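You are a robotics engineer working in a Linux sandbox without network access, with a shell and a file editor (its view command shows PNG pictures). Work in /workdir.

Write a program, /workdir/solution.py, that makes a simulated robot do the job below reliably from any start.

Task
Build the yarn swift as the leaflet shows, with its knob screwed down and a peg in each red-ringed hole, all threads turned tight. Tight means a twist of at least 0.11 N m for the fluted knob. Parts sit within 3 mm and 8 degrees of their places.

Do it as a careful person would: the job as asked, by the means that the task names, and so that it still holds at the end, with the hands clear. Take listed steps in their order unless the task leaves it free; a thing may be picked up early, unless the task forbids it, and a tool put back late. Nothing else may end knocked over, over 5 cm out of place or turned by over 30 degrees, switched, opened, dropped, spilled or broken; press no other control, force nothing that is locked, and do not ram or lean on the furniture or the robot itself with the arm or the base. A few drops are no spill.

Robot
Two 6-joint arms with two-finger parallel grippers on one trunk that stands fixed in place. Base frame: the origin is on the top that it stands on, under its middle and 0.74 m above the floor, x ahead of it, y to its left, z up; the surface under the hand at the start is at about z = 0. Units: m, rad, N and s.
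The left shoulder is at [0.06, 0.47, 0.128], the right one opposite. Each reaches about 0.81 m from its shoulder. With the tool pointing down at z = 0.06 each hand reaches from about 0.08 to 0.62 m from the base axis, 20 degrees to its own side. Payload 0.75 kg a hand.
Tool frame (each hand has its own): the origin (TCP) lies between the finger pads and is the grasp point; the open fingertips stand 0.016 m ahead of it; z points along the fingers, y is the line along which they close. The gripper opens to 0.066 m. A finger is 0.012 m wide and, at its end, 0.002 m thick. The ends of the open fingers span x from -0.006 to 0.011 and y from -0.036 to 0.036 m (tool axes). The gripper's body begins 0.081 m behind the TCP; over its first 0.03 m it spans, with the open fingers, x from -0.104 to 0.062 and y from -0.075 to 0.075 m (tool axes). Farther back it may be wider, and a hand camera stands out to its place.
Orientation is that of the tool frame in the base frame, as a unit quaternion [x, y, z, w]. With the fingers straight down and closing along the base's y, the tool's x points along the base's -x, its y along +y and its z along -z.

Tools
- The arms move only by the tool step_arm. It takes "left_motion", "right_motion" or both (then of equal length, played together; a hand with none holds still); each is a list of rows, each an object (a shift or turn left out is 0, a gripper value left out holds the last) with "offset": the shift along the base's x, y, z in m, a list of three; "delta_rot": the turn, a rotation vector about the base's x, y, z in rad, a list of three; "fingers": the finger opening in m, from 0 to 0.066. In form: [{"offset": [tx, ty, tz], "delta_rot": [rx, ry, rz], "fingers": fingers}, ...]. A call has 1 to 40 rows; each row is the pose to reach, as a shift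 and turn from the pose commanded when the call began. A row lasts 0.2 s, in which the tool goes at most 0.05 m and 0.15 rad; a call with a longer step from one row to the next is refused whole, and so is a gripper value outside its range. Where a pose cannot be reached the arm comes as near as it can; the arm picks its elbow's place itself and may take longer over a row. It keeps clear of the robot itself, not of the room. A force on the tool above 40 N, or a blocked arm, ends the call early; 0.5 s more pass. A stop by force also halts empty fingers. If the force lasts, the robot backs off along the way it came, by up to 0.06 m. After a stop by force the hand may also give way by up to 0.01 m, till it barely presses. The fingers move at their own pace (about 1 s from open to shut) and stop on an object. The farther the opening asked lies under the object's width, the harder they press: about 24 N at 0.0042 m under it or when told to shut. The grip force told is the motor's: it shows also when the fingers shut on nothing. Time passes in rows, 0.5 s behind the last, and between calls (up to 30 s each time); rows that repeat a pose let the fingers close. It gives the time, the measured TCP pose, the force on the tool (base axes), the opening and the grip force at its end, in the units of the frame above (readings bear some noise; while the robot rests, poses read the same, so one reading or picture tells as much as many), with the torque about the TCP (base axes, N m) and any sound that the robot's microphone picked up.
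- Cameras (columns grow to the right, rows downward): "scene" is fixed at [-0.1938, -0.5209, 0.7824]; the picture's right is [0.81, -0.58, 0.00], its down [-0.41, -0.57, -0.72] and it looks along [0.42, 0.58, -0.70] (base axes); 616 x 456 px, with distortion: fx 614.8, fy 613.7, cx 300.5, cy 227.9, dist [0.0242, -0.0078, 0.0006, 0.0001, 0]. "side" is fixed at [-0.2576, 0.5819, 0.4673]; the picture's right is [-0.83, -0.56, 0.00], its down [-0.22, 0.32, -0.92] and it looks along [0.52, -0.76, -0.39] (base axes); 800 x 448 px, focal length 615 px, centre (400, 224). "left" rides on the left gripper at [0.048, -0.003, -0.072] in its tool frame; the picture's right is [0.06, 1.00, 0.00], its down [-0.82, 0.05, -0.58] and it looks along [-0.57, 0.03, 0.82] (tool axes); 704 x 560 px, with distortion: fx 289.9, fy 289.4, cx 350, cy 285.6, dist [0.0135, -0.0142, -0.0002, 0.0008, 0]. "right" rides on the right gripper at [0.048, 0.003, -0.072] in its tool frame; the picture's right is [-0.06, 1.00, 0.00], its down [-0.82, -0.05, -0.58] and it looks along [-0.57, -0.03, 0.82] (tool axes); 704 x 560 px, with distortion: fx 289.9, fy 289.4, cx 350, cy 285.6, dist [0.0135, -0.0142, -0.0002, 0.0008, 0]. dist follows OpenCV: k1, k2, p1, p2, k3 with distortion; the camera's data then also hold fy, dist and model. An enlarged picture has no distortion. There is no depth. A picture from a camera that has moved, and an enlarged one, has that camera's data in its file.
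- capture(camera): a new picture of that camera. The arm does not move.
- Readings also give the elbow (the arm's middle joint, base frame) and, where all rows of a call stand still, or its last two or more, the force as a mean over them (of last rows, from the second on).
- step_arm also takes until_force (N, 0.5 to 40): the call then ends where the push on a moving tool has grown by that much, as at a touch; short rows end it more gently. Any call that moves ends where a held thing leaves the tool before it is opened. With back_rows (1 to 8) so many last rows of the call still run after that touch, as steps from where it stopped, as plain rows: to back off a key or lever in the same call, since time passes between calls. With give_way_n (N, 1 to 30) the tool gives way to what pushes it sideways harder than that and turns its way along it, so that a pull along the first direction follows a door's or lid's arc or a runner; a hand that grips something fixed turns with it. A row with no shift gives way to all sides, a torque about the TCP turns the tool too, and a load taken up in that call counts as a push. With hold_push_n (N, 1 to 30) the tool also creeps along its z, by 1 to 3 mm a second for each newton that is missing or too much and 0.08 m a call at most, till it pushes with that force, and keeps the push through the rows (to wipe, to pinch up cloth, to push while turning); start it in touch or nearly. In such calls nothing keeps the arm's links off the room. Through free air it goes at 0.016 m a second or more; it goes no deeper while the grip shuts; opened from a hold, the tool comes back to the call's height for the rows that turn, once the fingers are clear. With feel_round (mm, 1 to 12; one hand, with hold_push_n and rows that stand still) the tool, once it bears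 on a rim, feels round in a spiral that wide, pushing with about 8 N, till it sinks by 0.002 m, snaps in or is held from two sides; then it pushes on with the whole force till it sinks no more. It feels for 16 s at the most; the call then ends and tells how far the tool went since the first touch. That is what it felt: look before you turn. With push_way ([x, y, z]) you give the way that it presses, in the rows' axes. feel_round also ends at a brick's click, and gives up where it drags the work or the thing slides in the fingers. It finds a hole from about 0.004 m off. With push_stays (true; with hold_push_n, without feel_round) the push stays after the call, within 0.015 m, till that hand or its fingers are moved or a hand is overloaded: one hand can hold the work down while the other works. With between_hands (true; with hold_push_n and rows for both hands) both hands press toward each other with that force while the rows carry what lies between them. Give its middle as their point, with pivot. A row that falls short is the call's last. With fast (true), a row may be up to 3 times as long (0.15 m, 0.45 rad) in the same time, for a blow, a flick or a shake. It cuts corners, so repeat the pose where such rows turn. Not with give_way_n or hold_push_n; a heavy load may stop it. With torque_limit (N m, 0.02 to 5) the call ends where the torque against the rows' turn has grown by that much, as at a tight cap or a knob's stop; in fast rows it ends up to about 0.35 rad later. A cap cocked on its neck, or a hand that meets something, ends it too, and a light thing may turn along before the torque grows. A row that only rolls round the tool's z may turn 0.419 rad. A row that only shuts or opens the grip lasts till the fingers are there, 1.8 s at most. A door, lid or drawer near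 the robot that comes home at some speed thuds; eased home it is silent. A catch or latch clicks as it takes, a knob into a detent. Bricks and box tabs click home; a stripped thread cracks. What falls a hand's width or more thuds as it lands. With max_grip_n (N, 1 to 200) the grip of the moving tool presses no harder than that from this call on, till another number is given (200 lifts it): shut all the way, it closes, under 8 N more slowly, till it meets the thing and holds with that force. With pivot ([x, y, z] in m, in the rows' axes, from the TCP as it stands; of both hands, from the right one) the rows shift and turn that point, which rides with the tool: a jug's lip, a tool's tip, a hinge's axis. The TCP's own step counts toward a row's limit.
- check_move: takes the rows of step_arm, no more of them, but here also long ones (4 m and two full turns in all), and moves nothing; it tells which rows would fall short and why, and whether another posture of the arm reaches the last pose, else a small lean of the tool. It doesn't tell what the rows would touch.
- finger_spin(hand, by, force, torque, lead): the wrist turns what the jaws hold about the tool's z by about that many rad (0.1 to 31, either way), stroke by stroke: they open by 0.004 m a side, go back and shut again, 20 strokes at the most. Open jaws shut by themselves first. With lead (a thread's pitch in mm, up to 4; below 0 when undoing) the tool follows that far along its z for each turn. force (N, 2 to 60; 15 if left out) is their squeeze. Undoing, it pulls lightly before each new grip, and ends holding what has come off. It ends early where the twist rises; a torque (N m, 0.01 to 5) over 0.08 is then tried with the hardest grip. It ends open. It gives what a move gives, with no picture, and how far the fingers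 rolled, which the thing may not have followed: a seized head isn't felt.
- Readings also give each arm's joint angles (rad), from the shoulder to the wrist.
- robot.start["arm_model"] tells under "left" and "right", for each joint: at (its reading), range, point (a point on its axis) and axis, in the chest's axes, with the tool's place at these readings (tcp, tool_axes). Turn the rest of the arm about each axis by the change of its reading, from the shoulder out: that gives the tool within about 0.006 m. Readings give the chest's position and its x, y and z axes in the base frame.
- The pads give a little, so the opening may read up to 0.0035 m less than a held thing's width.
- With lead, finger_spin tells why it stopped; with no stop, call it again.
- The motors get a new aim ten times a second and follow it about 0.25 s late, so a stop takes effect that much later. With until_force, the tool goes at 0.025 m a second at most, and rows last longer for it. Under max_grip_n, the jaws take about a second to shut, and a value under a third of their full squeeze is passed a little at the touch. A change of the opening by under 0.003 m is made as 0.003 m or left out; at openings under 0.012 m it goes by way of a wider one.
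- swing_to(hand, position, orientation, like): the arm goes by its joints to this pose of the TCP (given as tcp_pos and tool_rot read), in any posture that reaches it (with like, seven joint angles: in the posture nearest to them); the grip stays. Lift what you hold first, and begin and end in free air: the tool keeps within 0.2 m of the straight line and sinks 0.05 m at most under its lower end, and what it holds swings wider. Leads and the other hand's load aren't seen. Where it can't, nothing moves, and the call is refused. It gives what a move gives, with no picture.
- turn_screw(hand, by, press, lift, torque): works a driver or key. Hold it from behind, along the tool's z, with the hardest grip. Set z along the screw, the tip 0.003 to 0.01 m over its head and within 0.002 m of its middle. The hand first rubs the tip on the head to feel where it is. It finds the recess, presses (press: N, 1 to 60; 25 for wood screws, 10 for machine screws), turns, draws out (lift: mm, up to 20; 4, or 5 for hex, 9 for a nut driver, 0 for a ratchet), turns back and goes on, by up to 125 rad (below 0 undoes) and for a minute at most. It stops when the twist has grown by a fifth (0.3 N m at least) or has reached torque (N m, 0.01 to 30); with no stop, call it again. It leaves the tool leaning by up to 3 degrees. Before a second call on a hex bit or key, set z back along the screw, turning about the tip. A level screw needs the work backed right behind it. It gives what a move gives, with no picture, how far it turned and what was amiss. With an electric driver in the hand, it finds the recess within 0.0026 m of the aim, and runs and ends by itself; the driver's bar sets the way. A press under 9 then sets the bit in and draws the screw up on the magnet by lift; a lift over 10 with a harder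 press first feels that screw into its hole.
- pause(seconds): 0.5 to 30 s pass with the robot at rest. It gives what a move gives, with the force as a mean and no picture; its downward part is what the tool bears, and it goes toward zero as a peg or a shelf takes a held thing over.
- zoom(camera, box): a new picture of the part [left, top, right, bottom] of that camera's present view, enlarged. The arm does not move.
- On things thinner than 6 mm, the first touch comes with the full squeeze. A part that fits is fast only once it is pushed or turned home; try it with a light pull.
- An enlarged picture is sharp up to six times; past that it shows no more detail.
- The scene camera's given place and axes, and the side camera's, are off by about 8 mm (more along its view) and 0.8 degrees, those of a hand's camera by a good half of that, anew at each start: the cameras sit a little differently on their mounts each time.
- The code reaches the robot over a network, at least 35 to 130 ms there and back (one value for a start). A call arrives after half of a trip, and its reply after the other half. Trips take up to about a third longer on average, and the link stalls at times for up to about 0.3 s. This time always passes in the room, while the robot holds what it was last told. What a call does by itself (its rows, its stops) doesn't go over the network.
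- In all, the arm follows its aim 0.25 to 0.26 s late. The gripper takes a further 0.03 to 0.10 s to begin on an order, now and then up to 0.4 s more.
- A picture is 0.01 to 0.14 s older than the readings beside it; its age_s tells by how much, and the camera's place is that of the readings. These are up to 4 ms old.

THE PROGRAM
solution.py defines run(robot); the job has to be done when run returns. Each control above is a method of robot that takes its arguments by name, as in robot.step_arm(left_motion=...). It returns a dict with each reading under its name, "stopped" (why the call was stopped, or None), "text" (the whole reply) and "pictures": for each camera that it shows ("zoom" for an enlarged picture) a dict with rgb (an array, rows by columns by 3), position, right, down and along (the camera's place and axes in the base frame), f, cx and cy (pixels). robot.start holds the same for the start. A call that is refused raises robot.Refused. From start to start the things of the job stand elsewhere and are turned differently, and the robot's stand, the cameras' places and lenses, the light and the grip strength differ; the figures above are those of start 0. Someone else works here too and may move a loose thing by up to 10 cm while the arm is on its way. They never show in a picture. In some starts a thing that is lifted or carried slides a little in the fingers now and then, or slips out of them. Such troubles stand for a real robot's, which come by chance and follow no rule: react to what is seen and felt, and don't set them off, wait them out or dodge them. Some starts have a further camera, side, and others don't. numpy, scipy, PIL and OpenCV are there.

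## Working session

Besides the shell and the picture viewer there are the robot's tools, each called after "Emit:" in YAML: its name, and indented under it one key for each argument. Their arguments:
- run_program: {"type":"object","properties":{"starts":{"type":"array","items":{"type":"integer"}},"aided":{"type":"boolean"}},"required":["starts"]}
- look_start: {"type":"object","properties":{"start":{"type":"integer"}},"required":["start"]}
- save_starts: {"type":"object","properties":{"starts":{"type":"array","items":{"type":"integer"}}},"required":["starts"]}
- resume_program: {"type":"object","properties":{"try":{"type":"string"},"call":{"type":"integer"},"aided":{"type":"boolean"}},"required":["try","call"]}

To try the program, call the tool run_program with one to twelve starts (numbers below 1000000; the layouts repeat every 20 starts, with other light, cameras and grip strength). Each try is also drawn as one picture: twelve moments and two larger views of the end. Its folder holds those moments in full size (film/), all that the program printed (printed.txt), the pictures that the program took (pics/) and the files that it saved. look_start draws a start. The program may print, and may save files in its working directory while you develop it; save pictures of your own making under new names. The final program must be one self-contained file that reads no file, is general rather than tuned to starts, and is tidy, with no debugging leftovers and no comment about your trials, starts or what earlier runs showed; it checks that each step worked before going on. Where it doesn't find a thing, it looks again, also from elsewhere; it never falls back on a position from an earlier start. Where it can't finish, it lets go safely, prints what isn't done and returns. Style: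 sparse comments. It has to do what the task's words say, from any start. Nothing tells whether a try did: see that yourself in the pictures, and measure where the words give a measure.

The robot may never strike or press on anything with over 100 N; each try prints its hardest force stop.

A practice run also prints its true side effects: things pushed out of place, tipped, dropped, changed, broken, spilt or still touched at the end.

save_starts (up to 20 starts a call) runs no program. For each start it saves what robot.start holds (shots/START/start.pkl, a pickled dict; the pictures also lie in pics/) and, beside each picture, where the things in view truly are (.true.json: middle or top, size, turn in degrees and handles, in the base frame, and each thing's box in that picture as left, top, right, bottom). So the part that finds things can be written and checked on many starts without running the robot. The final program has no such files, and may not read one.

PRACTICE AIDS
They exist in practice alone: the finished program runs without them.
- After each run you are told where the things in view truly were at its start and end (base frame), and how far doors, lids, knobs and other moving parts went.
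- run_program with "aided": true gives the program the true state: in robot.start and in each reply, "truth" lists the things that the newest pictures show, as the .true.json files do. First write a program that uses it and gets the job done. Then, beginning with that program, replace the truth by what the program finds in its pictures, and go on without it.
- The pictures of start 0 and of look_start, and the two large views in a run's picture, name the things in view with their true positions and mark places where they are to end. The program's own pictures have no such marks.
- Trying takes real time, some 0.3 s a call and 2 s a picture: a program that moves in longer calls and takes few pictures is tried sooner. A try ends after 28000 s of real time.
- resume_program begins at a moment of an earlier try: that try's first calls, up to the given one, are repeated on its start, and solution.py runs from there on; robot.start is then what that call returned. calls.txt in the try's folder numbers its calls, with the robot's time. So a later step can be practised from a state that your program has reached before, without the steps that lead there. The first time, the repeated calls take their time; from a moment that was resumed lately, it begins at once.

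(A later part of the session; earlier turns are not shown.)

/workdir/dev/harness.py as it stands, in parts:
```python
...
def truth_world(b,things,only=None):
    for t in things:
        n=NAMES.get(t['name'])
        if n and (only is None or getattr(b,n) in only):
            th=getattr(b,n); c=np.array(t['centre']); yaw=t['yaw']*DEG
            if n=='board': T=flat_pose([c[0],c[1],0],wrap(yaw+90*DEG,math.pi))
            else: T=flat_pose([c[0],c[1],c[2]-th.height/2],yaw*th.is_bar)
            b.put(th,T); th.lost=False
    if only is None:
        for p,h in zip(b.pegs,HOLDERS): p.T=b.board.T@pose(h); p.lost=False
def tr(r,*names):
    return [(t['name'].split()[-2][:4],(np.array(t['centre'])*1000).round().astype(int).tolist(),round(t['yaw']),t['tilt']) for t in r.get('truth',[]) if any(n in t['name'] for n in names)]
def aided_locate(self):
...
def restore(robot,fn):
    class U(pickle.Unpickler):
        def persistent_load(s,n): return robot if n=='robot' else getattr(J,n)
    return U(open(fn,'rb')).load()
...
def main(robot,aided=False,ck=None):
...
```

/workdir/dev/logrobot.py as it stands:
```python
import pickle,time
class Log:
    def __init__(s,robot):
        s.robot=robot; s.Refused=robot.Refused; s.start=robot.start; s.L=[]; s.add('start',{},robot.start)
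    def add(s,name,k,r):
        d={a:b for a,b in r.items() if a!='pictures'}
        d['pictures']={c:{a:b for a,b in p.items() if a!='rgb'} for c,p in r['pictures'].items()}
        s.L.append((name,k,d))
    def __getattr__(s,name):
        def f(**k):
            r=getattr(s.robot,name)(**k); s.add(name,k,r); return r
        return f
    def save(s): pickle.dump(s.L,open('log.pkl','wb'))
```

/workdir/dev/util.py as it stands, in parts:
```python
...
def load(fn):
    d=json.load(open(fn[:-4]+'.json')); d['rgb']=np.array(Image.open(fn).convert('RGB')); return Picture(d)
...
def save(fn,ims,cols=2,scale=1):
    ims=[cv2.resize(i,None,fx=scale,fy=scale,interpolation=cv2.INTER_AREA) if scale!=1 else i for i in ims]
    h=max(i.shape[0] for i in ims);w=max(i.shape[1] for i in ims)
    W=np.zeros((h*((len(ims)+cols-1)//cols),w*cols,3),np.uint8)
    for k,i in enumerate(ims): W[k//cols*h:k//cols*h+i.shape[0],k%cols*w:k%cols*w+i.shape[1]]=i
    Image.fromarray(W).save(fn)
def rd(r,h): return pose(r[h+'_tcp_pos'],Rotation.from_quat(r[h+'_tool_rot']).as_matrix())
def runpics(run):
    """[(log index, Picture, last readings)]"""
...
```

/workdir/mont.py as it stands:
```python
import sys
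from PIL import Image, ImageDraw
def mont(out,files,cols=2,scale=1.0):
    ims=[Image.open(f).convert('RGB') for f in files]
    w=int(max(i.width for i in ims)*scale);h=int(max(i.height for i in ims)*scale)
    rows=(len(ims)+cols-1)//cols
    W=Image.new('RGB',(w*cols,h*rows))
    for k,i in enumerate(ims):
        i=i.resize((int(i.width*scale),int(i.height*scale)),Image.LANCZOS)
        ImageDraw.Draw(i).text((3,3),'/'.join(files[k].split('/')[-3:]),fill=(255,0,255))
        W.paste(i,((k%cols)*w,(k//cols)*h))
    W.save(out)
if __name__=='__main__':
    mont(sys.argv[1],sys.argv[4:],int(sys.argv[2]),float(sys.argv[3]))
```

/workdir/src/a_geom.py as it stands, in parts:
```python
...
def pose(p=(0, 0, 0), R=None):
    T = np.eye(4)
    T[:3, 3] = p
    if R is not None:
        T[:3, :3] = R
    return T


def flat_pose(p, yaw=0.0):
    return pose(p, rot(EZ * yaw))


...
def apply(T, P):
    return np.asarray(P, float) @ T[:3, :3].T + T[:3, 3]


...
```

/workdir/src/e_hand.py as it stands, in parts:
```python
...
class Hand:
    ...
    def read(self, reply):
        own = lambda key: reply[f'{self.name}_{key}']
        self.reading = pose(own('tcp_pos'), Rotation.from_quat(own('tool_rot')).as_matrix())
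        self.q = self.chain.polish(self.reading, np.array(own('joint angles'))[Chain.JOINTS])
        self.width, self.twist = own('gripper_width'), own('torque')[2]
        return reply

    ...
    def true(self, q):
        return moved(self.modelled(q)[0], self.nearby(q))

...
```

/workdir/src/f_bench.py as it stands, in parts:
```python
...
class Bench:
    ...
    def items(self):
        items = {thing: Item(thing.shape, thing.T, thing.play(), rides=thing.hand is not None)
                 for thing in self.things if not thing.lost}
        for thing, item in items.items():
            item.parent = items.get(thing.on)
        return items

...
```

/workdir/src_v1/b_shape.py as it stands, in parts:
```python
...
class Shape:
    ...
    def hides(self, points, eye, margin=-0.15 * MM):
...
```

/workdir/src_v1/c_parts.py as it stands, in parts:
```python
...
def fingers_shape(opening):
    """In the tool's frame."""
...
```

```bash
        items=old(self,hand,focus,*a,**k); COUNT[0]+=1
        Image.fromarray(drawfit(self.fit)).save('look%03d.jpg'%COUNT[0],quality=85)
        g=gap(hand.pose,before)
        print('look%d @%d %s d=%.1fmm %.1fdeg'%(COUNT[0],len(self.robot.L)-1,hand.name[0],norm(g[:3])*1e3,norm(g[3:])/DEG),' '.join('%s%s:%.2f/%d'%('*'*(t is focus)+'^'*bool(t.hand),t.name[:3],i.support,i.shown) for t,i in items.items() if i.shown>15 or t.hand or t is focus),file=f,flush=True)
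        return items
    Bench.look=look; Worker.note=note
    J.print=lambda *a: LINE.append('!['+' '.join(map(str,a))[:110]+' L%d]'%COUNT[0])
class P(pickle.Pickler):
    def persistent_id(s,o):
        if isinstance(o,Log): return 'robot'
        if isinstance(o,Shape):
            for n,v in vars(J).items():
                if v is o: return n
def checkpoint(B,name):
    keep=B.bench.fit,B.bench.picture; B.bench.fit=B.bench.picture=None
    with open(name+'.ck','wb') as f: P(f).dump(B)
    B.bench.fit,B.bench.picture=keep
def restore(robot,fn):
    class U(pickle.Unpickler):
        def persistent_load(s,n): return robot if n=='robot' else getattr(J,n)
    return U(open(fn,'rb')).load()
def checkpoints():
    for n in 'fit_washer fit_brown fit_pale fit_knob fit_peg recover'.split():
        def wrap_(f):
            def g(self,*a):
                checkpoint(self,'c%d'%(len(self.robot.L)-1)); return f(self,*a)
            return g
        setattr(Builder,n,wrap_(getattr(Builder,n)))
def main(robot,aided=False,ck=None):
    robot=Log(robot); watch(); checkpoints()
    if aided: Finder.locate=aided_locate
    try:
        B=restore(robot,ck) if ck else Builder(robot)
        B.build()
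    except SystemExit: pass
    finally: flush(); robot.save()
    print('left:',[w for s,w in B.remaining()])
np.set_printoptions(precision=1,suppress=True,linewidth=200)
E
cat > dev/plans.py <<'E'
"""Dry run of the planner on all layouts."""
from harness import *
import time
class Fake:
    Refused=KeyError
    def __init__(s,n): s.start=pickle.load(open(f'/workdir/shots/{n}/start.pkl','rb')); s.L=[]
class Done(Exception): pass
class Dry(Builder):
    def move(s,h,T,**o):
        r=s.planner.route(h,T,o.get('fingers',0)); h.q=h.aim=h.solve(T); h.reading=T
        if h.held: h.held.T=T@h.grip; LINE.append('z%.0f'%(max(P[2,3] for P in r)*1e3-T[2,3]*1e3))
        if 'fingers' in o: h.width=o['fingers']
    def park(s,h):
        if norm(h.reading[:3,3]-s.parked(h)[:3,3])>0.03: s.move(h,s.parked(h))
    def confirm(s,h,t): return 0
    def settle(s,*a): pass
    def enter(s,*a): pass
    def lower(s,h,goal,z): h.go(goal()@inv(h.grip)); return 0
    def height_of(s,h,t,goal): t.T=goal(); return 0
    def stroke(s,h,n): s.lower(h,lambda:flat_pose(s.on_spindle(KNOB_SEAT)[:3,3],yaw_of(h.held.T)),0)
    def screw_down(s,h): s.tight=True; s.withdraw(h)
def follow(h,poses,**o):
    q=[h.solve(T) for T in poses]
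    if any(x is None for x in q): raise Trouble('out of reach (follow)')
    h.q=h.aim=q[-1]; h.reading=poses[-1]
    if h.held: h.held.T=h.pose@h.grip
def fingers(h,w,**o): h.width=w or h.want
Hand.follow=follow; Hand.set_fingers=fingers; Bench.look=lambda *a:None; Hand.grips=True
def nt(s,kind,*a):
    if kind=='take': t,p=a; p.hand.want=t.width; LINE.append('| %s %s c%.0f t%.0f'%(t.name[:3],p.hand.name[0],p.cost,tilt_of(p.grip@pose(R=DOWN))/DEG))
    if kind=='turn': LINE.append('TURN%.0f'%(a[0]/DEG))
Worker.note=nt
for n in map(int,sys.argv[1:]) if sys.argv[1:] else range(20):
    t0=time.time(); B=Dry(Fake(n)); b=B.bench
    th={}
    for f in glob.glob(f'/workdir/shots/{n}/pics/*.true.json'):
        for t in json.load(open(f))['things']: th[t['name']]=t
    truth_world(b,th.values()); LINE.append(str(n))
    for h in b.hands: h.reading=B.parked(h); h.q=h.aim=h.solve(h.reading)
    try:
        while B.remaining(): B.remaining()[0][0]()
        for h in b.hands: B.park(h)
    except Trouble as e: LINE.append('!!'+str(e))
    LINE.append('y%.0f (%.0fs)'%(yaw_of(b.brown.T)/DEG,time.time()-t0)); flush()
E
cd dev && (python plans.py 0 1 2 3 4 5 6 7 8 9 > /tmp/a.txt 2>&1 & python plans.py 10 11 12 13 14 15 16 17 18 19 > /tmp/b.txt 2>&1; wait; cat /tmp/a.txt /tmp/b.txt)
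```

```text
0 | was l c4 t0 z3 | bro r c4 t0 z3 | pal r c2 t10 z11 | kno r c4 t0 z4 | peg r c0 t10 z2 | peg l c0 t0 z2 | peg r c0 t0 z2 | peg l c0 t0 z2 y75 (22s)
1 | was l c6 t10 z3 | bro l c3 t0 z3 | pal l c2 t10 z11 | kno r c2 t10 z58 | kno l c5 t0 z3 | peg l c1 t20 z2 | peg r c1 t10 z2 | peg r c0 t0 z2 | peg l c0 t0 z2 y-90 (22s)
2 | was l c6 t20 z3 | bro r c4 t10 z3 | pal l c2 t20 z11 | kno r c6 t0 z4 | peg r c1 t30 z2 | peg r c0 t0 z2 | peg l c0 t0 z2 | peg l c0 t0 z2 y75 (21s)
3 | was l c6 t10 z18 | bro l c2 t0 z33 | pal l c1 t10 z11 | kno r c3 t20 z58 | kno l c4 t0 z3 | peg r c3 t40 z2 | peg l c0 t0 z2 | peg l c0 t0 z2 | peg r c0 t0 z2 y-105 (25s)
4 | was l c4 t0 z3 | bro r c6 t40 z69 | pal l c1 t10 z11 | kno r c1 t20 z13 | kno l c3 t0 z3 | peg r c0 t10 z2 | peg r c0 t10 z2 | peg l c0 t10 z2 | peg l c0 t0 z2 y15 (25s)
5 | was l c5 t10 z3 | bro l c3 t0 z48 | pal l c2 t10 z11 | kno r c3 t10 z58 | kno l c5 t0 z3 | peg l c1 t30 z2 | peg r c1 t20 z2 | peg r c0 t0 z2 | peg l c0 t0 z2 y-105 (23s)
6 | was l c5 t10 z3 | bro l c2 t0 z3 | pal l c1 t10 z11 | kno r c1 t0 z58 | kno l c4 t0 z3 | peg l c1 t20 z2 | peg r c0 t10 z2 | peg l c0 t0 z2 | peg r c0 t0 z2 y-90 (24s)
7 | was l c4 t0 z3 | bro l c7 t10 z48 | pal r c5 t10 z11 TURN30 | kno r c1 t0 z57 | kno l c3 t0 z3 | peg r c1 t30 z2 | peg l c0 t0 z2 | peg r c0 t0 z2 | peg l c0 t0 z2 y60 (23s)
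8 | was l c7 t0 z18 | bro l c6 t0 z3 | pal l c2 t10 z11 TURN30 | kno r c7 t0 z3 | peg l c0 t0 z2 | peg l c0 t0 z2 | peg r c0 t0 z2 | peg r c0 t0 z2 y-60 (22s)
9 | was l c4 t0 z3 | bro l c2 t0 z3 | pal l c2 t10 z11 | kno r c1 t0 z58 | kno l c5 t0 z3 | peg l c1 t20 z2 | peg r c1 t10 z2 | peg r c0 t0 z2 | peg l c0 t0 z2 y-90 (22s)
Traceback (most recent call last):
  File "/workdir/dev/plans.py", line 38, in <module>
    truth_world(b,th.values()); LINE.append(str(n))
    ~~~~~~~~~~~^^^^^^^^^^^^^^^
  File "/workdir/dev/harness.py", line 15, in truth_world
    for p,h in zip(b.pegs,HOLDERS): p.T=b.board.T@pose(h); p.lost=False
                                        ~~~~~~~~~^~~~~~~~
ValueError: matmul: Input operand 0 does not have enough dimensions (has 0, gufunc core with signature (n?,k),(k,m?)->(n?,m?) requires 1)
```

```bash
cd /workdir/dev && python - <<'E'
import json,glob
for n in range(20):
    th={}
    for f in glob.glob(f'/workdir/shots/{n}/pics/*.true.json'):
        for t in json.load(open(f))['things']: th[t['name']+(str(t['centre']) if 'peg' in t['name'] else '')]=t
    if len(th)!=11: print(n,[(k,t['centre']) for k,t in th.items()])
E
python - <<'E'
s=open('/workdir/dev/harness.py').read()
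s=s.replace("    if only is None:\n","""    if only is None:
        if b.board.T is None:
            c=[t['centre'] for t in things if t['name']=='swift leaflet'][0]; b.board.T=flat_pose([c[0]-0.27,c[1],0]); b.board.lost=False
""")
open('/workdir/dev/harness.py','w').write(s)
E
(python plans.py 10 11 12 13 14 > /tmp/a.txt 2>&1 & python plans.py 15 16 17 18 19 > /tmp/b.txt 2>&1; wait; cat /tmp/a.txt /tmp/b.txt)
```

```text
10 [('swift base', [0.3, -0.05, 0.044]), ('thick bearing washer', [0.351, 0.05, 0.013]), ('brown swift arm', [0.132, -0.043, 0.014]), ('pale swift arm', [0.425, -0.05, 0.017]), ('skein peg[0.345, -0.28, 0.063]', [0.345, -0.28, 0.063]), ('skein peg[0.345, 0.18, 0.063]', [0.345, 0.18, 0.063]), ('skein peg[0.255, -0.28, 0.063]', [0.255, -0.28, 0.063]), ('skein peg[0.255, 0.18, 0.063]', [0.255, 0.18, 0.063]), ('fluted knob', [0.316, -0.172, 0.02]), ('door lever', [0.722, 0.661, 0.281])]
16 [('swift base', [0.361, -0.042, 0.044]), ('thick bearing washer', [0.284, 0.082, 0.013]), ('brown swift arm', [0.133, -0.104, 0.016]), ('pale swift arm', [0.4, 0.269, 0.017]), ('skein peg[0.344, -0.177, 0.063]', [0.344, -0.177, 0.063]), ('skein peg[0.336, 0.282, 0.063]', [0.336, 0.282, 0.063]), ('skein peg[0.254, -0.179, 0.063]', [0.254, -0.179, 0.063]), ('skein peg[0.246, 0.281, 0.063]', [0.246, 0.281, 0.063]), ('fluted knob', [0.421, -0.168, 0.02]), ('door lever', [0.722, 0.762, 0.281])]
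19 [('swift base', [0.3, 0.0, 0.044]), ('thick bearing washer', [0.422, 0.224, 0.013]), ('brown swift arm', [0.15, -0.1, 0.017]), ('pale swift arm', [0.425, 0.0, 0.017]), ('skein peg[0.345, -0.23, 0.063]', [0.345, -0.23, 0.063]), ('skein peg[0.345, 0.23, 0.063]', [0.345, 0.23, 0.063]), ('skein peg[0.255, -0.23, 0.063]', [0.255, -0.23, 0.063]), ('skein peg[0.255, 0.23, 0.063]', [0.255, 0.23, 0.063]), ('fluted knob', [0.448, -0.223, 0.02]), ('swift leaflet', [0.582, -0.047, 0.133]), ('green felt board', [0.31, 0.0, 0.013]), ('door lever', [0.722, 0.711, 0.281])]
Traceback (most recent call last):
  File "/workdir/dev/plans.py", line 38, in <module>
    truth_world(b,th.values()); LINE.append(str(n))
    ~~~~~~~~~~~^^^^^^^^^^^^^^^
  File "/workdir/dev/harness.py", line 16, in truth_world
    c=[t['centre'] for t in things if t['name']=='swift leaflet'][0]; b.board.T=flat_pose([c[0]-0.27,c[1],0]); b.board.lost=False
      ~~~~~~~~~~~~~~~~~~~~~~~~~~~~~~~~~~~~~~~~~~~~~~~~~~~~~~~~~~~^^^
IndexError: list index out of range
15 | was l c4 t0 z3 | bro l c3 t0 z3 | pal l c2 t10 z11 | kno r c3 t10 z58 | kno l c3 t0 z3 | peg r c2 t30 z2 | peg r c1 t20 z2 | peg l c0 t10 z2 | peg l c0 t0 z2 y-90 (27s)
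Traceback (most recent call last):
  File "/workdir/dev/plans.py", line 38, in <module>
    truth_world(b,th.values()); LINE.append(str(n))
    ~~~~~~~~~~~^^^^^^^^^^^^^^^
  File "/workdir/dev/harness.py", line 16, in truth_world
    c=[t['centre'] for t in things if t['name']=='swift leaflet'][0]; b.board.T=flat_pose([c[0]-0.27,c[1],0]); b.board.lost=False
      ~~~~~~~~~~~~~~~~~~~~~~~~~~~~~~~~~~~~~~~~~~~~~~~~~~~~~~~~~~~^^^
IndexError: list index out of range
```

```bash
cd /workdir/dev && python - <<'E'
s=open('/workdir/dev/harness.py').read()
s=s.replace("""            c=[t['centre'] for t in things if t['name']=='swift leaflet'][0]; b.board.T=flat_pose([c[0]-0.27,c[1],0]); b.board.lost=False
""","""            c=np.array([t['centre'] for t in things if t['name']=='skein peg']); m=c.mean(0); d=c[c[:,1]>m[1]].mean(0)-m
            b.board.T=flat_pose([m[0]+0.01,m[1],0],math.atan2(d[1],d[0])-math.pi/2); b.board.lost=False
""")
open('/workdir/dev/harness.py','w').write(s)
s=open('/workdir/dev/plans.py').read()
s=s.replace("th[t['name']]=t","th[t['name']+str(t['centre'])]=t")
open('/workdir/dev/plans.py','w').write(s)
import json,glob
o=[]
for n in range(20):
    th={}
    for f in glob.glob(f'/workdir/shots/{n}/pics/*.true.json'):
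        for t in json.load(open(f))['things']: th[t['name']]=t
    if 'swift leaflet' in th and 'green felt board' in th:
        l,b=th['swift leaflet'],th['green felt board']; o.append((n,round(1e3*(l['centre'][0]-b['centre'][0])),round(1e3*(l['centre'][1]-b['centre'][1])),l['yaw']+90,b['yaw']+90))
print(o)
E
(python plans.py 10 11 12 13 14 > /tmp/a.txt 2>&1 & python plans.py 16 17 18 19 > /tmp/b.txt 2>&1; wait; cat /tmp/a.txt /tmp/b.txt)
```

```text
[(0, 270, 0, 0.0, 0.0), (1, 270, 0, 0.0, 0.0), (2, 270, 0, 0.0, 0.0), (3, 278, -18, 0.0, 0.0), (4, 273, -9, 0.0, 0.0), (5, 270, 0, 0.0, 0.0), (6, 271, -3, 0.0, 0.0), (7, 270, 0, 0.0, 0.0), (8, 270, 0, 0.0, 0.0), (9, 275, 8, 0.0, 0.0), (11, 272, -17, 0.0, 0.0), (12, 276, 0, 0.0, 1.0), (13, 270, -20, 0.0, 0.0), (14, 270, 0, 0.0, 0.0), (15, 282, -51, 0.0, 2.0), (17, 276, 5, 0.0, 0.0), (18, 278, -2, 0.0, -2.0), (19, 272, -47, 0.0, 0.0)]
10 | was l c5 t10 z3 !!the brown bar is out of reach y-84 (15s)
11 | was l c5 t20 z3 | bro l c4 t10 z46 | pal r c2 t10 z11 | kno r c3 t0 z4 | peg r c1 t30 z2 | peg l c1 t20 z2 | peg l c0 t0 z2 | peg r c0 t0 z2 y-75 (18s)
12 | was l c4 t0 z3 | bro l c6 t0 z2 | pal l c5 t20 z11 | kno r c2 t0 z58 | kno l c4 t0 z3 | peg l c1 t20 z2 | peg r c1 t20 z2 | peg r c0 t10 z2 | peg l c0 t0 z2 y-90 (27s)
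13 | was l c5 t10 z3 | bro r c8 t10 z3 | pal l c2 t20 z11 TURN-15 | kno r c5 t0 z4 | peg r c1 t20 z2 | peg l c0 t10 z2 | peg l c0 t0 z2 | peg r c0 t0 z2 y60 (21s)
14 | was l c5 t10 z3 | bro l c3 t0 z48 | pal l c2 t20 z11 | kno r c1 t0 z58 | kno l c5 t0 z3 | peg l c1 t30 z2 | peg r c1 t20 z2 | peg r c0 t0 z2 | peg l c0 t0 z2 y-105 (23s)
16 | was r c5 t20 z3 | bro r c3 t0 z32 | pal l c2 t10 z11 TURN30 | kno r c4 t0 z4 TURN15 | peg r c1 t20 z2 TURN-15 | peg r c0 t0 z2 | peg l c0 t10 z2 | peg l c0 t0 z2 y60 (26s)
17 | was l c4 t0 z3 | bro l c6 t0 z3 | pal l c2 t10 z11 TURN30 | kno r c1 t20 z42 | kno l c5 t0 z3 | peg r c0 t10 z2 | peg l c0 t0 z2 | peg r c0 t0 z2 | peg l c0 t0 z2 y-60 (25s)
18 | was l c5 t10 z3 | bro l c2 t0 z3 | pal l c2 t10 z41 | kno r c1 t10 z58 | kno l c7 t0 z3 | peg l c1 t20 z2 | peg r c0 t10 z2 | peg l c0 t0 z2 | peg r c0 t0 z2 y-90 (24s)
19 | was l c4 t0 z3 | bro r c2 t0 z33 | pal l c2 t10 z11 | kno r c4 t0 z4 | peg r c1 t20 z2 | peg l c0 t0 z2 | peg r c0 t0 z2 | peg l c0 t0 z2 y75 (20s)
```

```bash
cd /workdir && python - <<'E'
s=open('/workdir/dev/harness.py').read()
s=s.replace("            b.put(th,T); th.lost=False\n","""            if th.is_bar and t['tilt']:
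                R=T[:3,:3]@rot(EX*t['tilt']*DEG*np.sign(T[0,1])); T=pose(c-R[:,2]*0.008,R)
            b.put(th,T); th.lost=False
""")
open('/workdir/dev/harness.py','w').write(s)
E
cd dev && python plans.py 10; cd ..; cat > solution.py <<'E'
import sys; sys.path[:0]=['/workdir/src','/workdir/dev']
from harness import main
def run(robot): main(robot,aided=True)
E
```

```text
10 | was l c5 t10 z3 | bro r c2 t0 z15 | pal r c2 t10 z11 | kno r c6 t0 z4 | peg r c0 t10 z2 | peg l c0 t0 z2 | peg r c0 t0 z2 | peg l c0 t0 z2 y75 (20s)
```

Emit:
run_program:
  starts: [20,21,23,24,27,28]
  aided: true

```text
start 20: the program ran to its end; ended at 776 s after 377 calls; force stops 0; side effects: none; picture: runs/025_start20/film.png
truly, at the start (base frame, m): swift base middle [0.25, 0.0, 0.044], turned -90.0 degrees; thick bearing washer middle [0.247, 0.104, 0.013], turned 97.0 degrees; brown swift arm middle [0.135, 0.0, 0.017], turned -90.0 degrees; pale swift arm middle [0.36, -0.042, 0.017], turned 93.0 degrees; skein peg middle [0.295, -0.23, 0.063], turned -90.0 degrees; skein peg middle [0.295, 0.23, 0.063], turned -90.0 degrees; skein peg middle [0.205, -0.23, 0.063], turned -90.0 degrees; skein peg middle [0.205, 0.23, 0.063], turned -90.0 degrees; fluted knob middle [0.285, -0.157, 0.02], turned 104.0 degrees; green felt board middle [0.26, 0.0, 0.013], turned -90.0 degrees; swift leaflet middle [0.53, 0.0, 0.133], turned -90.0 degrees; blue felt board middle [0.35, -0.266, -0.151], turned -90.0 degrees
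truly, at the end (base frame, m): swift base middle [0.25, -0.001, 0.044], turned -90.0 degrees; thick bearing washer middle [0.25, 0.0, 0.047], turned 112.0 degrees; brown swift arm middle [0.25, -0.001, 0.059], turned -105.0 degrees; pale swift arm middle [0.251, -0.001, 0.059], turned -15.0 degrees; skein peg middle [0.217, -0.121, 0.105], turned -58.0 degrees; skein peg middle [0.131, 0.032, 0.107], turned -138.0 degrees; skein peg middle [0.372, -0.035, 0.103], turned -87.0 degrees; skein peg middle [0.283, 0.119, 0.105], turned -91.0 degrees; fluted knob middle [0.25, -0.001, 0.079], turned -98.0 degrees; forked rest middle [0.465, -0.534, -0.134], turned -90.0 degrees; door lever middle [0.672, 0.712, 0.281], turned to -0.0 degrees (shut 0.0, open 40.0)
truly, parts that move: door lever turns from 0 (shut) to 40 (open) degrees: -0 at the start, -0 to -0 on the way, -0 at the end
washer l c4 t0 @15: 33 22 10 5 1 r-0 r-0
brown r c4 t0 @50: 25 20 16 r-0 r-0
relocated ['brown bar'] [('swif', [250, 0, 59], -105, 0)]
relocated ['brown bar'] [('swif', [250, 0, 59], -105, 0)]
relocated ['brown bar'] [('swif', [250, 0, 59], -105, 0)]
relocated ['brown bar'] [('swif', [250, 0, 59], -105, 0)]
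relocated ['brown bar'] [('swif', [250, 0, 59], -105, 0)]
relocated ['brown bar'] [('swif', [250, 0, 59], -105, 0)]
pale r c2 t10 @77: ![trouble: the brown bar is not where it was L33] ![trouble: the brown bar is not where it was L36] ![trouble: the brown bar is not where it was L39] ![trouble: the brown bar is not where it was L42] ![trouble: the brown bar is not where it was L45] ![trouble: the brown bar is not where it was L48] 18 12 8 r-0 r-0
knob r c5 t0 @147: 9 k8.5 k7.2 k6.5 k5.1 k5.5 k3.3 k2.1 ~12 ~13 ~14 ~15 ~12 ~15 ~19 ~31
peg r c0 t10 @239: 12 9 3 0 r0 r-2
peg r c0 t0 @266: 12 9 3 0 r-0 r-1
peg l c0 t0 @294: 13 9 6 1 r0 r1
peg l c0 t0 @337: 13 13 12 8 2 0 r-0 r1
left: []

start 21: the program ran to its end; ended at 754 s after 398 calls; force stops 0; side effects: none; picture: runs/025_start21/film.png
truly, at the start (base frame, m): swift base middle [0.35, 0.05, 0.044], turned -90.0 degrees; thick bearing washer middle [0.367, 0.236, 0.013], turned 152.0 degrees; brown swift arm middle [0.206, 0.037, 0.017], turned -102.0 degrees; pale swift arm middle [0.475, 0.05, 0.017], turned -90.0 degrees; skein peg middle [0.395, -0.18, 0.063], turned -90.0 degrees; skein peg middle [0.395, 0.28, 0.063], turned -90.0 degrees; skein peg middle [0.305, -0.18, 0.063], turned -90.0 degrees; skein peg middle [0.305, 0.28, 0.063], turned -90.0 degrees; fluted knob middle [0.411, -0.11, 0.02], turned 135.0 degrees; green felt board middle [0.36, 0.05, 0.013], turned -90.0 degrees; swift leaflet middle [0.63, 0.05, 0.133], turned -90.0 degrees
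truly, at the end (base frame, m): swift base middle [0.349, 0.051, 0.044], turned -90.0 degrees; thick bearing washer middle [0.348, 0.051, 0.047], turned -7.0 degrees; brown swift arm middle [0.349, 0.051, 0.059], turned -90.0 degrees; pale swift arm middle [0.349, 0.05, 0.059], turned 1.0 degrees; skein peg middle [0.349, -0.074, 0.105], turned -75.0 degrees; skein peg middle [0.475, 0.053, 0.103], turned -103.0 degrees; skein peg middle [0.224, 0.048, 0.107], turned -63.0 degrees; skein peg middle [0.348, 0.175, 0.105], turned -105.0 degrees; fluted knob middle [0.349, 0.051, 0.079], turned -169.0 degrees
washer l c6 t10 @15: 32 21 9 4 2 r-0 r-0
brown l c3 t0 @53: 25 20 16 r-0 r-0
pale l c2 t10 @78: 17 13 8 r-1 r-1
knob r c1 t10 @106: 14 3 0
knob l c5 t0 @126: 11 9 k8.1 k7.1 k6.1 k4.9 k4.0 k3.1 k2.0 ~15 ~22
peg l c1 t20 @213: 13 11 5 1 r0 r1
peg r c0 t10 @252: 14 14 14 12 8 4 2 2 r2 r3 ![trouble: the peg has not gone home L91]
peg r c0 t0 @310: 12 6 3 -1 r1 r1
peg l c0 t0 @338: 13 12 7 2 0 r0 r1
peg l c0 t0 @371: 11 6 1 r0 r1
left: []

start 23: the program ran to its end; ended at 382 s after 181 calls; force stops 0; side effects: sw high is still touched; picture: runs/025_start23/film.png
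truly, at the start (base frame, m): swift base middle [0.342, 0.068, 0.044], turned -90.0 degrees; thick bearing washer middle [0.372, 0.255, 0.013], turned -96.0 degrees; brown swift arm middle [0.184, -0.056, 0.017], turned -79.0 degrees; pale swift arm middle [0.467, 0.069, 0.017], turned -90.0 degrees; skein peg middle [0.387, -0.162, 0.063], turned -90.0 degrees; skein peg middle [0.386, 0.298, 0.063], turned -90.0 degrees; skein peg middle [0.297, -0.162, 0.063], turned -90.0 degrees; skein peg middle [0.296, 0.298, 0.063], turned -90.0 degrees; fluted knob middle [0.379, -0.112, 0.02], turned 172.0 degrees; green felt board middle [0.352, 0.068, 0.013], turned -90.0 degrees; swift leaflet middle [0.63, 0.05, 0.133], turned -90.0 degrees
truly, at the end (base frame, m): swift base middle [0.342, 0.068, 0.044], turned -90.0 degrees; thick bearing washer middle [0.342, 0.069, 0.047], turned 98.0 degrees; brown swift arm middle [0.341, 0.068, 0.059], turned -103.0 degrees; pale swift arm middle [0.342, 0.068, 0.088], turned -13.0 degrees; skein peg middle [0.387, -0.162, 0.063], turned -90.0 degrees; skein peg middle [0.386, 0.298, 0.063], turned -90.0 degrees; skein peg middle [0.297, -0.162, 0.063], turned -90.0 degrees; skein peg middle [0.296, 0.298, 0.063], turned -90.0 degrees; fluted knob middle [0.379, -0.112, 0.02], turned 172.0 degrees; green felt board middle [0.352, 0.068, 0.013], turned -90.0 degrees; swift leaflet middle [0.63, 0.05, 0.133], turned -90.0 degrees
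washer l c6 t10 @15: 33 22 10 6 1 r-0 r-1
brown l c2 t0 @46: 26 23 19 17 r16 r0 r1
relocated ['brown bar'] [('swif', [341, 68, 59], -103, 0)]
relocated ['brown bar'] [('swif', [341, 68, 59], -103, 0)]
relocated ['brown bar'] [('swif', [341, 68, 59], -103, 0)]
relocated ['brown bar'] [('swif', [341, 68, 59], -103, 0)]
relocated ['brown bar'] [('swif', [341, 68, 59], -103, 0)]
relocated ['brown bar'] [('swif', [341, 68, 59], -103, 0)]
relocated ['brown bar'] [('swif', [341, 68, 59], -103, 0)]
relocated ['brown bar'] [('swif', [341, 68, 59], -103, 0)]
relocated ['brown bar'] [('swif', [341, 68, 59], -103, 0)]
relocated ['brown bar'] [('swif', [341, 68, 59], -103, 0)]
relocated ['brown bar'] [('swif', [341, 68, 59], -103, 0)]
relocated ['brown bar'] [('swif', [341, 68, 59], -103, 0)]
relocated ['brown bar'] [('swif', [341, 68, 59], -103, 0)]
pale l c1 t10 @77: ![trouble: the brown bar is not where it was L34] ![trouble: the brown bar is not where it was L37] ![trouble: the brown bar is not where it was L40] ![trouble: the brown bar is not where it was L43] ![trouble: the brown bar is not where it was L46] ![trouble: the brown bar is not where it was L49] ![trouble: the brown bar is not where it was L52] ![trouble: the brown bar is not where it was L55] ![trouble: the brown bar is not where it was L58] ![trouble: the brown bar is not where it was L61] ![trouble: the brown bar is not where it was L64] ![trouble: the brown bar is not where it was L67] ![trouble: the brown bar is not where it was L70] ![trouble: the brown bar is not where it was L73]
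left: ['pale bar across the brown one', 'knob on the thread', 'knob turned tight', 'a peg in a red-ringed hole', 'a peg in a red-ringed hole', 'a peg in a red-ringed hole', 'a peg in a red-ringed hole']

start 24: the program ran to its end; ended at 195 s after 106 calls; force stops 0; side effects: sw low is still touched; picture: runs/025_start24/film.png
truly, at the start (base frame, m): swift base middle [0.325, 0.074, 0.044], turned -88.0 degrees; thick bearing washer middle [0.254, 0.188, 0.013], turned 165.0 degrees; brown swift arm middle [0.236, -0.251, 0.008], turned 175.0 degrees; pale swift arm middle [0.242, -0.056, 0.017], turned -3.0 degrees; skein peg middle [0.292, -0.171, 0.063], turned -90.0 degrees; skein peg middle [0.291, 0.289, 0.063], turned -90.0 degrees; skein peg middle [0.202, -0.171, 0.063], turned -90.0 degrees; skein peg middle [0.201, 0.289, 0.063], turned -90.0 degrees; fluted knob middle [0.244, -0.132, 0.02], turned 98.0 degrees; green felt board middle [0.257, 0.059, 0.013], turned -90.0 degrees; swift leaflet middle [0.53, 0.05, 0.133], turned -90.0 degrees
truly, at the end (base frame, m): swift base middle [0.325, 0.074, 0.044], turned -88.0 degrees; thick bearing washer middle [0.324, 0.074, 0.047], turned 151.0 degrees; brown swift arm middle [0.322, 0.074, 0.123], turned -165.0 degrees; pale swift arm middle [0.242, -0.056, 0.017], turned -3.0 degrees; skein peg middle [0.292, -0.171, 0.063], turned -90.0 degrees; skein peg middle [0.291, 0.289, 0.063], turned -90.0 degrees; skein peg middle [0.202, -0.171, 0.063], turned -90.0 degrees; skein peg middle [0.201, 0.289, 0.063], turned -90.0 degrees; fluted knob middle [0.244, -0.132, 0.02], turned 98.0 degrees; green felt board middle [0.257, 0.059, 0.013], turned -90.0 degrees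; swift leaflet middle [0.539, 0.05, 0.133], turned -91.0 degrees
washer l c4 t0 @15: 33 21 9 5 0 r-0 r-0
brown r c6 t40 @59: 28 ![trouble: out of reach L26] ![trouble: the brown bar cannot be put in place as it is held L26] ![trouble: the brown bar cannot be put in place as it is held L26] ![trouble: the brown bar cannot be put in place as it is held L26] ![trouble: the brown bar cannot be put in place as it is held L26] ![trouble: the brown bar cannot be put in place as it is held L26] ![trouble: the brown bar cannot be put in place as it is held L26] ![trouble: the brown bar cannot be put in place as it is held L26] ![trouble: the brown bar cannot be put in place as it is held L26] ![trouble: the brown bar cannot be put in place as it is held L26] ![trouble: the brown bar cannot be put in place as it is held L26] ![trouble: the brown bar cannot be put in place as it is held L26] ![trouble: the brown bar cannot be put in place as it is held L26] ![trouble: the brown bar cannot be put in place as it is held L26]
left: ['brown bar on the washer', 'pale bar across the brown one', 'knob on the thread', 'knob turned tight', 'a peg in a red-ringed hole', 'a peg in a red-ringed hole', 'a peg in a red-ringed hole', 'a peg in a red-ringed hole']

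start 27: the program ran to its end; ended at 747 s after 362 calls; force stops 0; side effects: none; picture: runs/025_start27/film.png
truly, at the start (base frame, m): swift base middle [0.35, 0.05, 0.044], turned -90.0 degrees; thick bearing washer middle [0.368, 0.216, 0.013], turned -143.0 degrees; brown swift arm middle [0.219, -0.117, 0.017], turned 88.0 degrees; pale swift arm middle [0.474, -0.093, 0.017], turned -95.0 degrees; skein peg middle [0.395, -0.18, 0.063], turned -90.0 degrees; skein peg middle [0.395, 0.28, 0.063], turned -90.0 degrees; skein peg middle [0.305, -0.18, 0.063], turned -90.0 degrees; skein peg middle [0.305, 0.28, 0.063], turned -90.0 degrees; fluted knob middle [0.407, -0.075, 0.02], turned 100.0 degrees; green felt board middle [0.36, 0.05, 0.013], turned -90.0 degrees; swift leaflet middle [0.63, 0.05, 0.133], turned -90.0 degrees
truly, at the end (base frame, m): swift base middle [0.35, 0.051, 0.044], turned -90.0 degrees; thick bearing washer middle [0.351, 0.051, 0.047], turned -142.0 degrees; brown swift arm middle [0.35, 0.05, 0.059], turned -123.0 degrees; pale swift arm middle [0.35, 0.05, 0.059], turned -32.0 degrees; skein peg middle [0.282, -0.054, 0.105], turned -75.0 degrees; skein peg middle [0.244, 0.117, 0.105], turned -120.0 degrees; skein peg middle [0.456, -0.017, 0.105], turned -90.0 degrees; skein peg middle [0.418, 0.155, 0.105], turned -104.0 degrees; fluted knob middle [0.35, 0.051, 0.079], turned 120.0 degrees
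washer l c4 t0 @15: 34 22 11 6 -0 r-0 r-0
brown l c7 t10 @47: 24 21 17 r0 r0
pale r c5 t10 @75: 19 14 8 r-0 r-0 TURN30
knob r c1 t0 @115: 16 3 -0
knob l c3 t0 @136: 9 k8.3 k7.3 k6.6 k5.3 k4.5 k3.4 k3.0 ~7 ~9 ~10 ~13 ~10 ~13 ~10 ~12 ~17 ~14 ~21
peg r c1 t30 @235: 13 10 6 2 1 r0 r1
peg l c0 t0 @271: 11 7 1 r-0 r1
peg r c0 t0 @305: 12 10 4 1 r-0 r-0
peg l c0 t0 @334: 11 6 1 r1 r1
left: []

start 28: the program ran to its end; ended at 947 s after 496 calls; force stops 0; side effects: sw peg3 is still touched; picture: runs/025_start28/film.png
truly, at the start (base frame, m): swift base middle [0.246, 0.028, 0.044], turned 104.0 degrees; thick bearing washer middle [0.248, 0.26, 0.013], turned -105.0 degrees; brown swift arm middle [0.135, 0.05, 0.017], turned -90.0 degrees; pale swift arm middle [0.375, 0.05, 0.017], turned -90.0 degrees; skein peg middle [0.295, -0.18, 0.063], turned -90.0 degrees; skein peg middle [0.295, 0.28, 0.063], turned -90.0 degrees; skein peg middle [0.205, -0.18, 0.063], turned -90.0 degrees; skein peg middle [0.205, 0.28, 0.063], turned -90.0 degrees; fluted knob middle [0.25, -0.1, 0.02], turned -90.0 degrees; green felt board middle [0.26, 0.05, 0.013], turned -90.0 degrees; swift leaflet middle [0.53, 0.05, 0.133], turned -90.0 degrees; blue felt board middle [0.35, -0.216, -0.151], turned -90.0 degrees
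truly, at the end (base frame, m): swift base middle [0.246, 0.027, 0.044], turned 104.0 degrees; thick bearing washer middle [0.246, 0.028, 0.047], turned 6.0 degrees; brown swift arm middle [0.246, 0.027, 0.059], turned -149.0 degrees; pale swift arm middle [0.246, 0.027, 0.059], turned 121.0 degrees; skein peg middle [0.181, 0.135, 0.103], turned 132.0 degrees; skein peg middle [0.295, 0.28, 0.063], turned -90.0 degrees; skein peg middle [0.28, -0.517, 0.196], turned -149.0 degrees; skein peg middle [0.205, 0.28, 0.063], turned -90.0 degrees; fluted knob middle [0.246, 0.027, 0.079], turned 8.0 degrees
washer l c7 t0 @15: 33 25 24 r-0 r-0
brown l c3 t0 @47: 25 21 17 r17 r-0 r0
pale l c2 t10 @73: 19 19 19 17 12 8 r-1 r-1
knob r c7 t0 @114: 11 9 k8.0 k7.1 k6.0 k5.0 k3.9 k3.0 k1.9 ~15 ~20 ~20 ~18 ~31
relocated ['pale bar'] [('swif', [246, 27, 59], -80, 1)]
peg r c0 t0 @229: ![trouble: the pale bar is not where it was L61] 11 6 1 r1 r-0
relocated ['pale bar'] [('swif', [246, 27, 59], 123, 3)]
relocated ['pale bar'] [('swif', [246, 27, 59], 120, 0)]
relocated ['brown bar'] [('swif', [246, 27, 59], -149, 0)]
peg r c1 t10 @261: 14 ![trouble: the peg is not where it was L79] ![trouble: the peg is not where it was L84] 15 ![trouble: the peg is not where it was L92] ![trouble: the peg is not where it was L94] 15 14 13 14 ![trouble: out of reach L111] ![trouble: the pale bar is not where it was L113] 16 ![trouble: the pale bar is not where it was L121] ![trouble: the peg is not where it was L123] ![trouble: the peg is not where it was L126] ![trouble: the peg is not where it was L128] 13 13 ![trouble: the peg is not where it was L136] ![trouble: the brown bar is not where it was L139] ![trouble: the peg cannot be put in place as it is held L139]
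left: ['a peg in a red-ringed hole', 'a peg in a red-ringed hole', 'a peg in a red-ringed hole']
```

```bash
cd /workdir; sed -n '31,34p' runs/025_start20/looks.txt; sed -n '32,34p' runs/025_start23/looks.txt;  sed -n '22,26p' runs/025_start24/looks.txt; sed -n '58,61p;76,79p' runs/025_start28/looks.txt; python mont.py /tmp/m.png 3 0.75 runs/025_start20/look033.jpg runs/025_start23/look034.jpg runs/025_start24/look026.jpg runs/025_start28/look0{58,61,79}.jpg
```

```text
look31 @88 r d=1.5mm 0.4deg *bas:0.89/128 ^pal:0.90/285
look32 @89 r d=0.1mm 0.0deg bas:0.89/127 *bro:0.89/9 ^pal:0.88/285
look33 @89 r d=0.1mm 0.0deg bas:0.89/127 *bro:0.89/9 ^pal:0.89/285
look34 @95 r d=0.5mm 0.1deg *bas:0.92/129 ^pal:0.91/285
look32 @89 l d=0.7mm 0.4deg *bas:0.85/127 ^pal:0.85/288
look33 @90 l d=0.1mm 0.1deg boa:1.00/16 bas:0.87/126 *bro:0.50/2 ^pal:0.85/288
look34 @90 l d=0.1mm 0.0deg boa:1.00/16 bas:0.87/126 *bro:0.50/2 ^pal:0.85/288
look22 @83 r d=0.6mm 0.1deg boa:1.00/95 *bas:0.93/203 ^bro:0.83/352 pal:0.99/165
look23 @87 r d=0.7mm 0.1deg boa:1.00/65 *bas:0.95/206 ^bro:0.83/367 pal:0.99/163
look24 @95 r d=0.7mm 0.1deg boa:1.00/53 *bas:0.93/185 ^bro:0.85/382 pal:0.96/162
look25 @97 r d=0.4mm 0.1deg boa:1.00/48 bas:0.94/194 ^bro:0.93/381 pal:0.99/165
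look26 @105 r d=0.4mm 0.2deg boa:1.00/46 *bas:0.95/166 ^bro:0.85/386 pal:1.00/152
look58 @234 r d=0.6mm 0.2deg boa:0.94/92 bas:0.83/43 bro:0.04/32 peg:0.82/39 *peg:0.83/65
look59 @238 r d=0.2mm 0.1deg boa:0.98/82 bas:0.78/40 peg:1.00/31 *^peg:0.81/86
look60 @240 r d=1.2mm 0.2deg boa:0.88/81 bas:0.70/63 bro:0.08/177 *pal:0.12/102 peg:0.73/49 peg:0.61/31 ^peg:0.77/83
look61 @240 r d=0.0mm 0.0deg boa:0.88/81 bas:0.71/61 bro:0.06/177 *pal:0.09/103 peg:0.73/49 peg:0.61/31 ^peg:0.78/83
look76 @282 r d=0.2mm 0.1deg boa:0.92/105 bas:0.46/94 *bro:0.74/163 pal:0.11/84 ^peg:0.60/71 peg:0.03/32
look77 @284 r d=0.2mm 0.0deg boa:0.94/102 bas:0.49/94 bro:0.75/154 pal:0.08/86 ^peg:0.47/71 peg:0.05/34
look78 @288 r d=0.3mm 0.1deg boa:0.97/112 bas:0.52/76 *bro:0.60/114 pal:0.06/84 ^peg:0.45/67 peg:0.04/37
look79 @288 r d=0.1mm 0.0deg boa:0.97/112 bas:0.51/76 bro:0.60/119 pal:0.06/87 *^peg:0.45/50 peg:0.00/43
```

View /tmp/m.png

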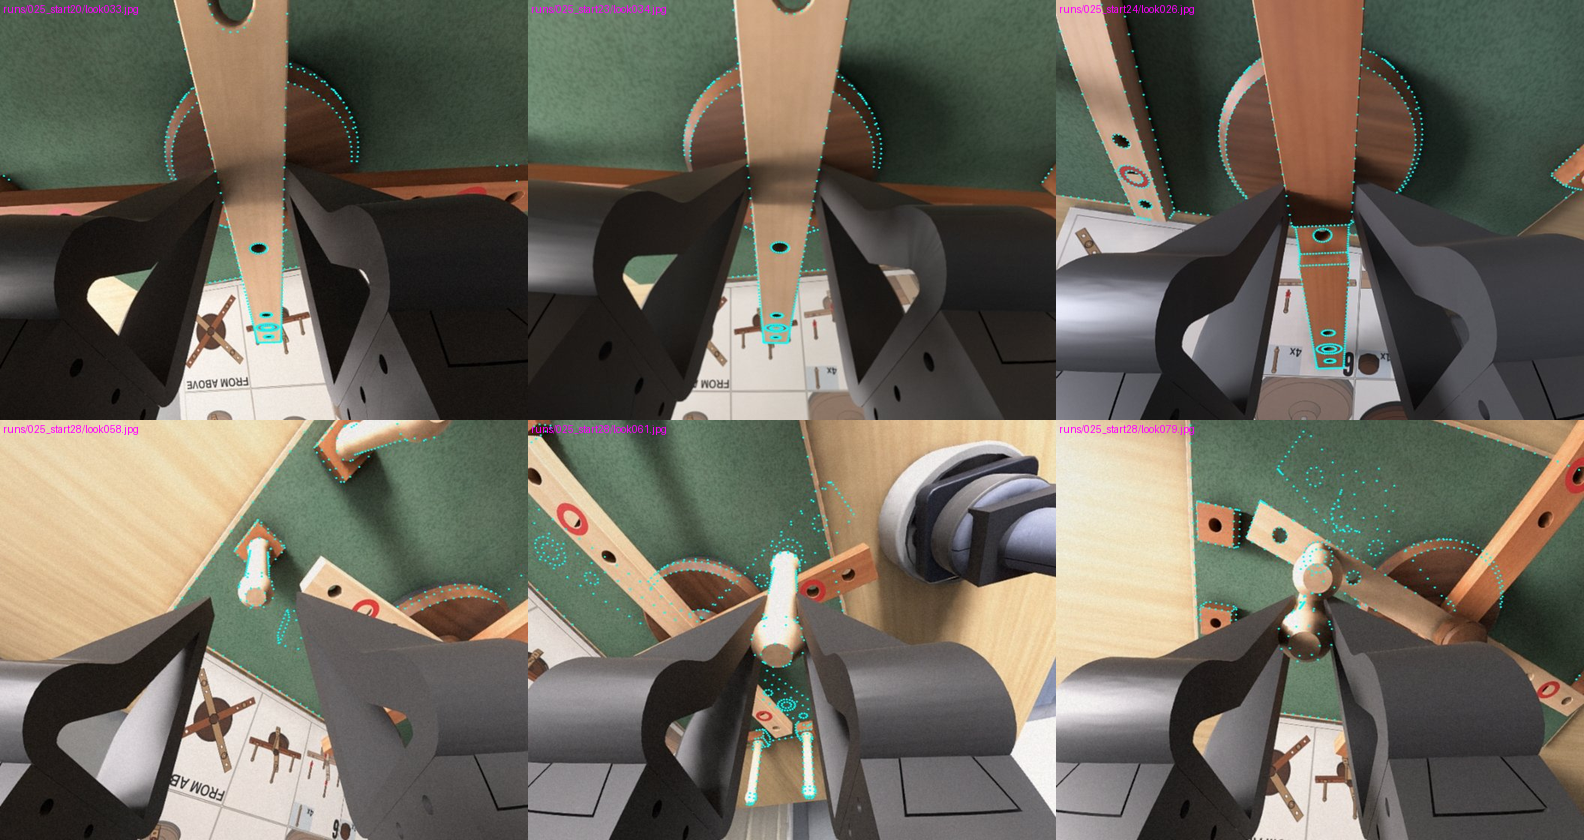

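```bash
cd /workdir && sed -n '52,57p' runs/025_start28/looks.txt; cat > dev/t9.py <<'E'
from harness import *
L=pickle.load(open('/workdir/runs/025_start28/log.pkl','rb'))
for i in range(205,236):
    if L[i][0]=='capture': print(i,tr(L[i][2],'arm','knob','base'))
ims=[]
for run,call in (('025_start20',89),('025_start28',240),('025_start28',234),('025_start27',16)):
    for i,f,k,last in runpics('/workdir/runs/'+run):
        if i>=call and k.get('camera') in('left','right'): break
    h=k['camera']; pic=load(f); m=inv(rd(last,h))@pic.given
    B=restore(None,'/workdir/runs/'+run+'/c15.ck'); pic.pose=B.bench.hands[h=='right'].mount
    sh=fingers_shape(last[h+'_gripper_width'])
    u,v=np.meshgrid(np.arange(0,704,4),np.arange(0,560,4)); d=np.c_[(u.ravel()-pic.centre[0])/pic.f[0],(v.ravel()-pic.centre[1])/pic.f[1],np.ones(u.size)]*0.3
    hid=sh.hides(apply(pic.pose,d),pic.pose[:3,3]).reshape(u.shape).astype(np.uint8)
    im=(255*(pic.rgb/255)**0.6).astype(np.uint8); cv2.drawContours(im,[c*4 for c in cv2.findContours(hid,cv2.RETR_LIST,cv2.CHAIN_APPROX_NONE)[0]],-1,(0,255,255),1)
    ims.append(im); print(last[h+'_gripper_width'])
save('/tmp/m.png',ims,2)
E
cd dev && python t9.py
```

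```text
look52 @171 r d=0.3mm 0.1deg boa:1.00/31 bas:0.90/159 bro:0.95/153 pal:0.93/232 *kno:0.76/150
look53 @183 r d=0.1mm 0.2deg boa:1.00/33 bas:0.92/164 bro:0.67/152 pal:0.92/232 *kno:0.76/148
look54 @195 r d=0.1mm 0.1deg boa:1.00/35 bas:0.89/162 bro:0.80/155 pal:0.96/232 *kno:0.69/148
look55 @206 r d=0.2mm 0.1deg boa:1.00/32 bas:0.94/170 bro:0.75/151 pal:0.96/233 *kno:0.72/145
look56 @216 r d=0.2mm 0.1deg boa:0.81/32 bas:0.54/170 bro:0.10/143 pal:0.01/236 *kno:0.73/146
look57 @232 r d=2.7mm 0.3deg boa:0.93/99 bas:0.75/46 bro:0.00/30 peg:0.80/45 *peg:0.80/59
206 [('swif', [246, 28, 44], 104, 0), ('swif', [246, 27, 59], -64, 0), ('swif', [246, 27, 59], -155, 1), ('flut', [246, 28, 80], 127, 0)]
216 [('swif', [246, 27, 44], 104, 0), ('swif', [246, 27, 59], 9, 0), ('swif', [246, 27, 59], -80, 1), ('flut', [246, 27, 79], -172, 0)]
232 [('swif', [246, 27, 44], 104, 0), ('swif', [246, 27, 59], 9, 0), ('swif', [246, 27, 59], -80, 1), ('flut', [246, 27, 79], 8, 0)]
234 [('swif', [246, 27, 44], 104, 0), ('swif', [246, 27, 59], 9, 0), ('swif', [246, 27, 59], -80, 1), ('flut', [246, 27, 79], 8, 0)]
0.0252
0.0126
0.0384
0.048
```

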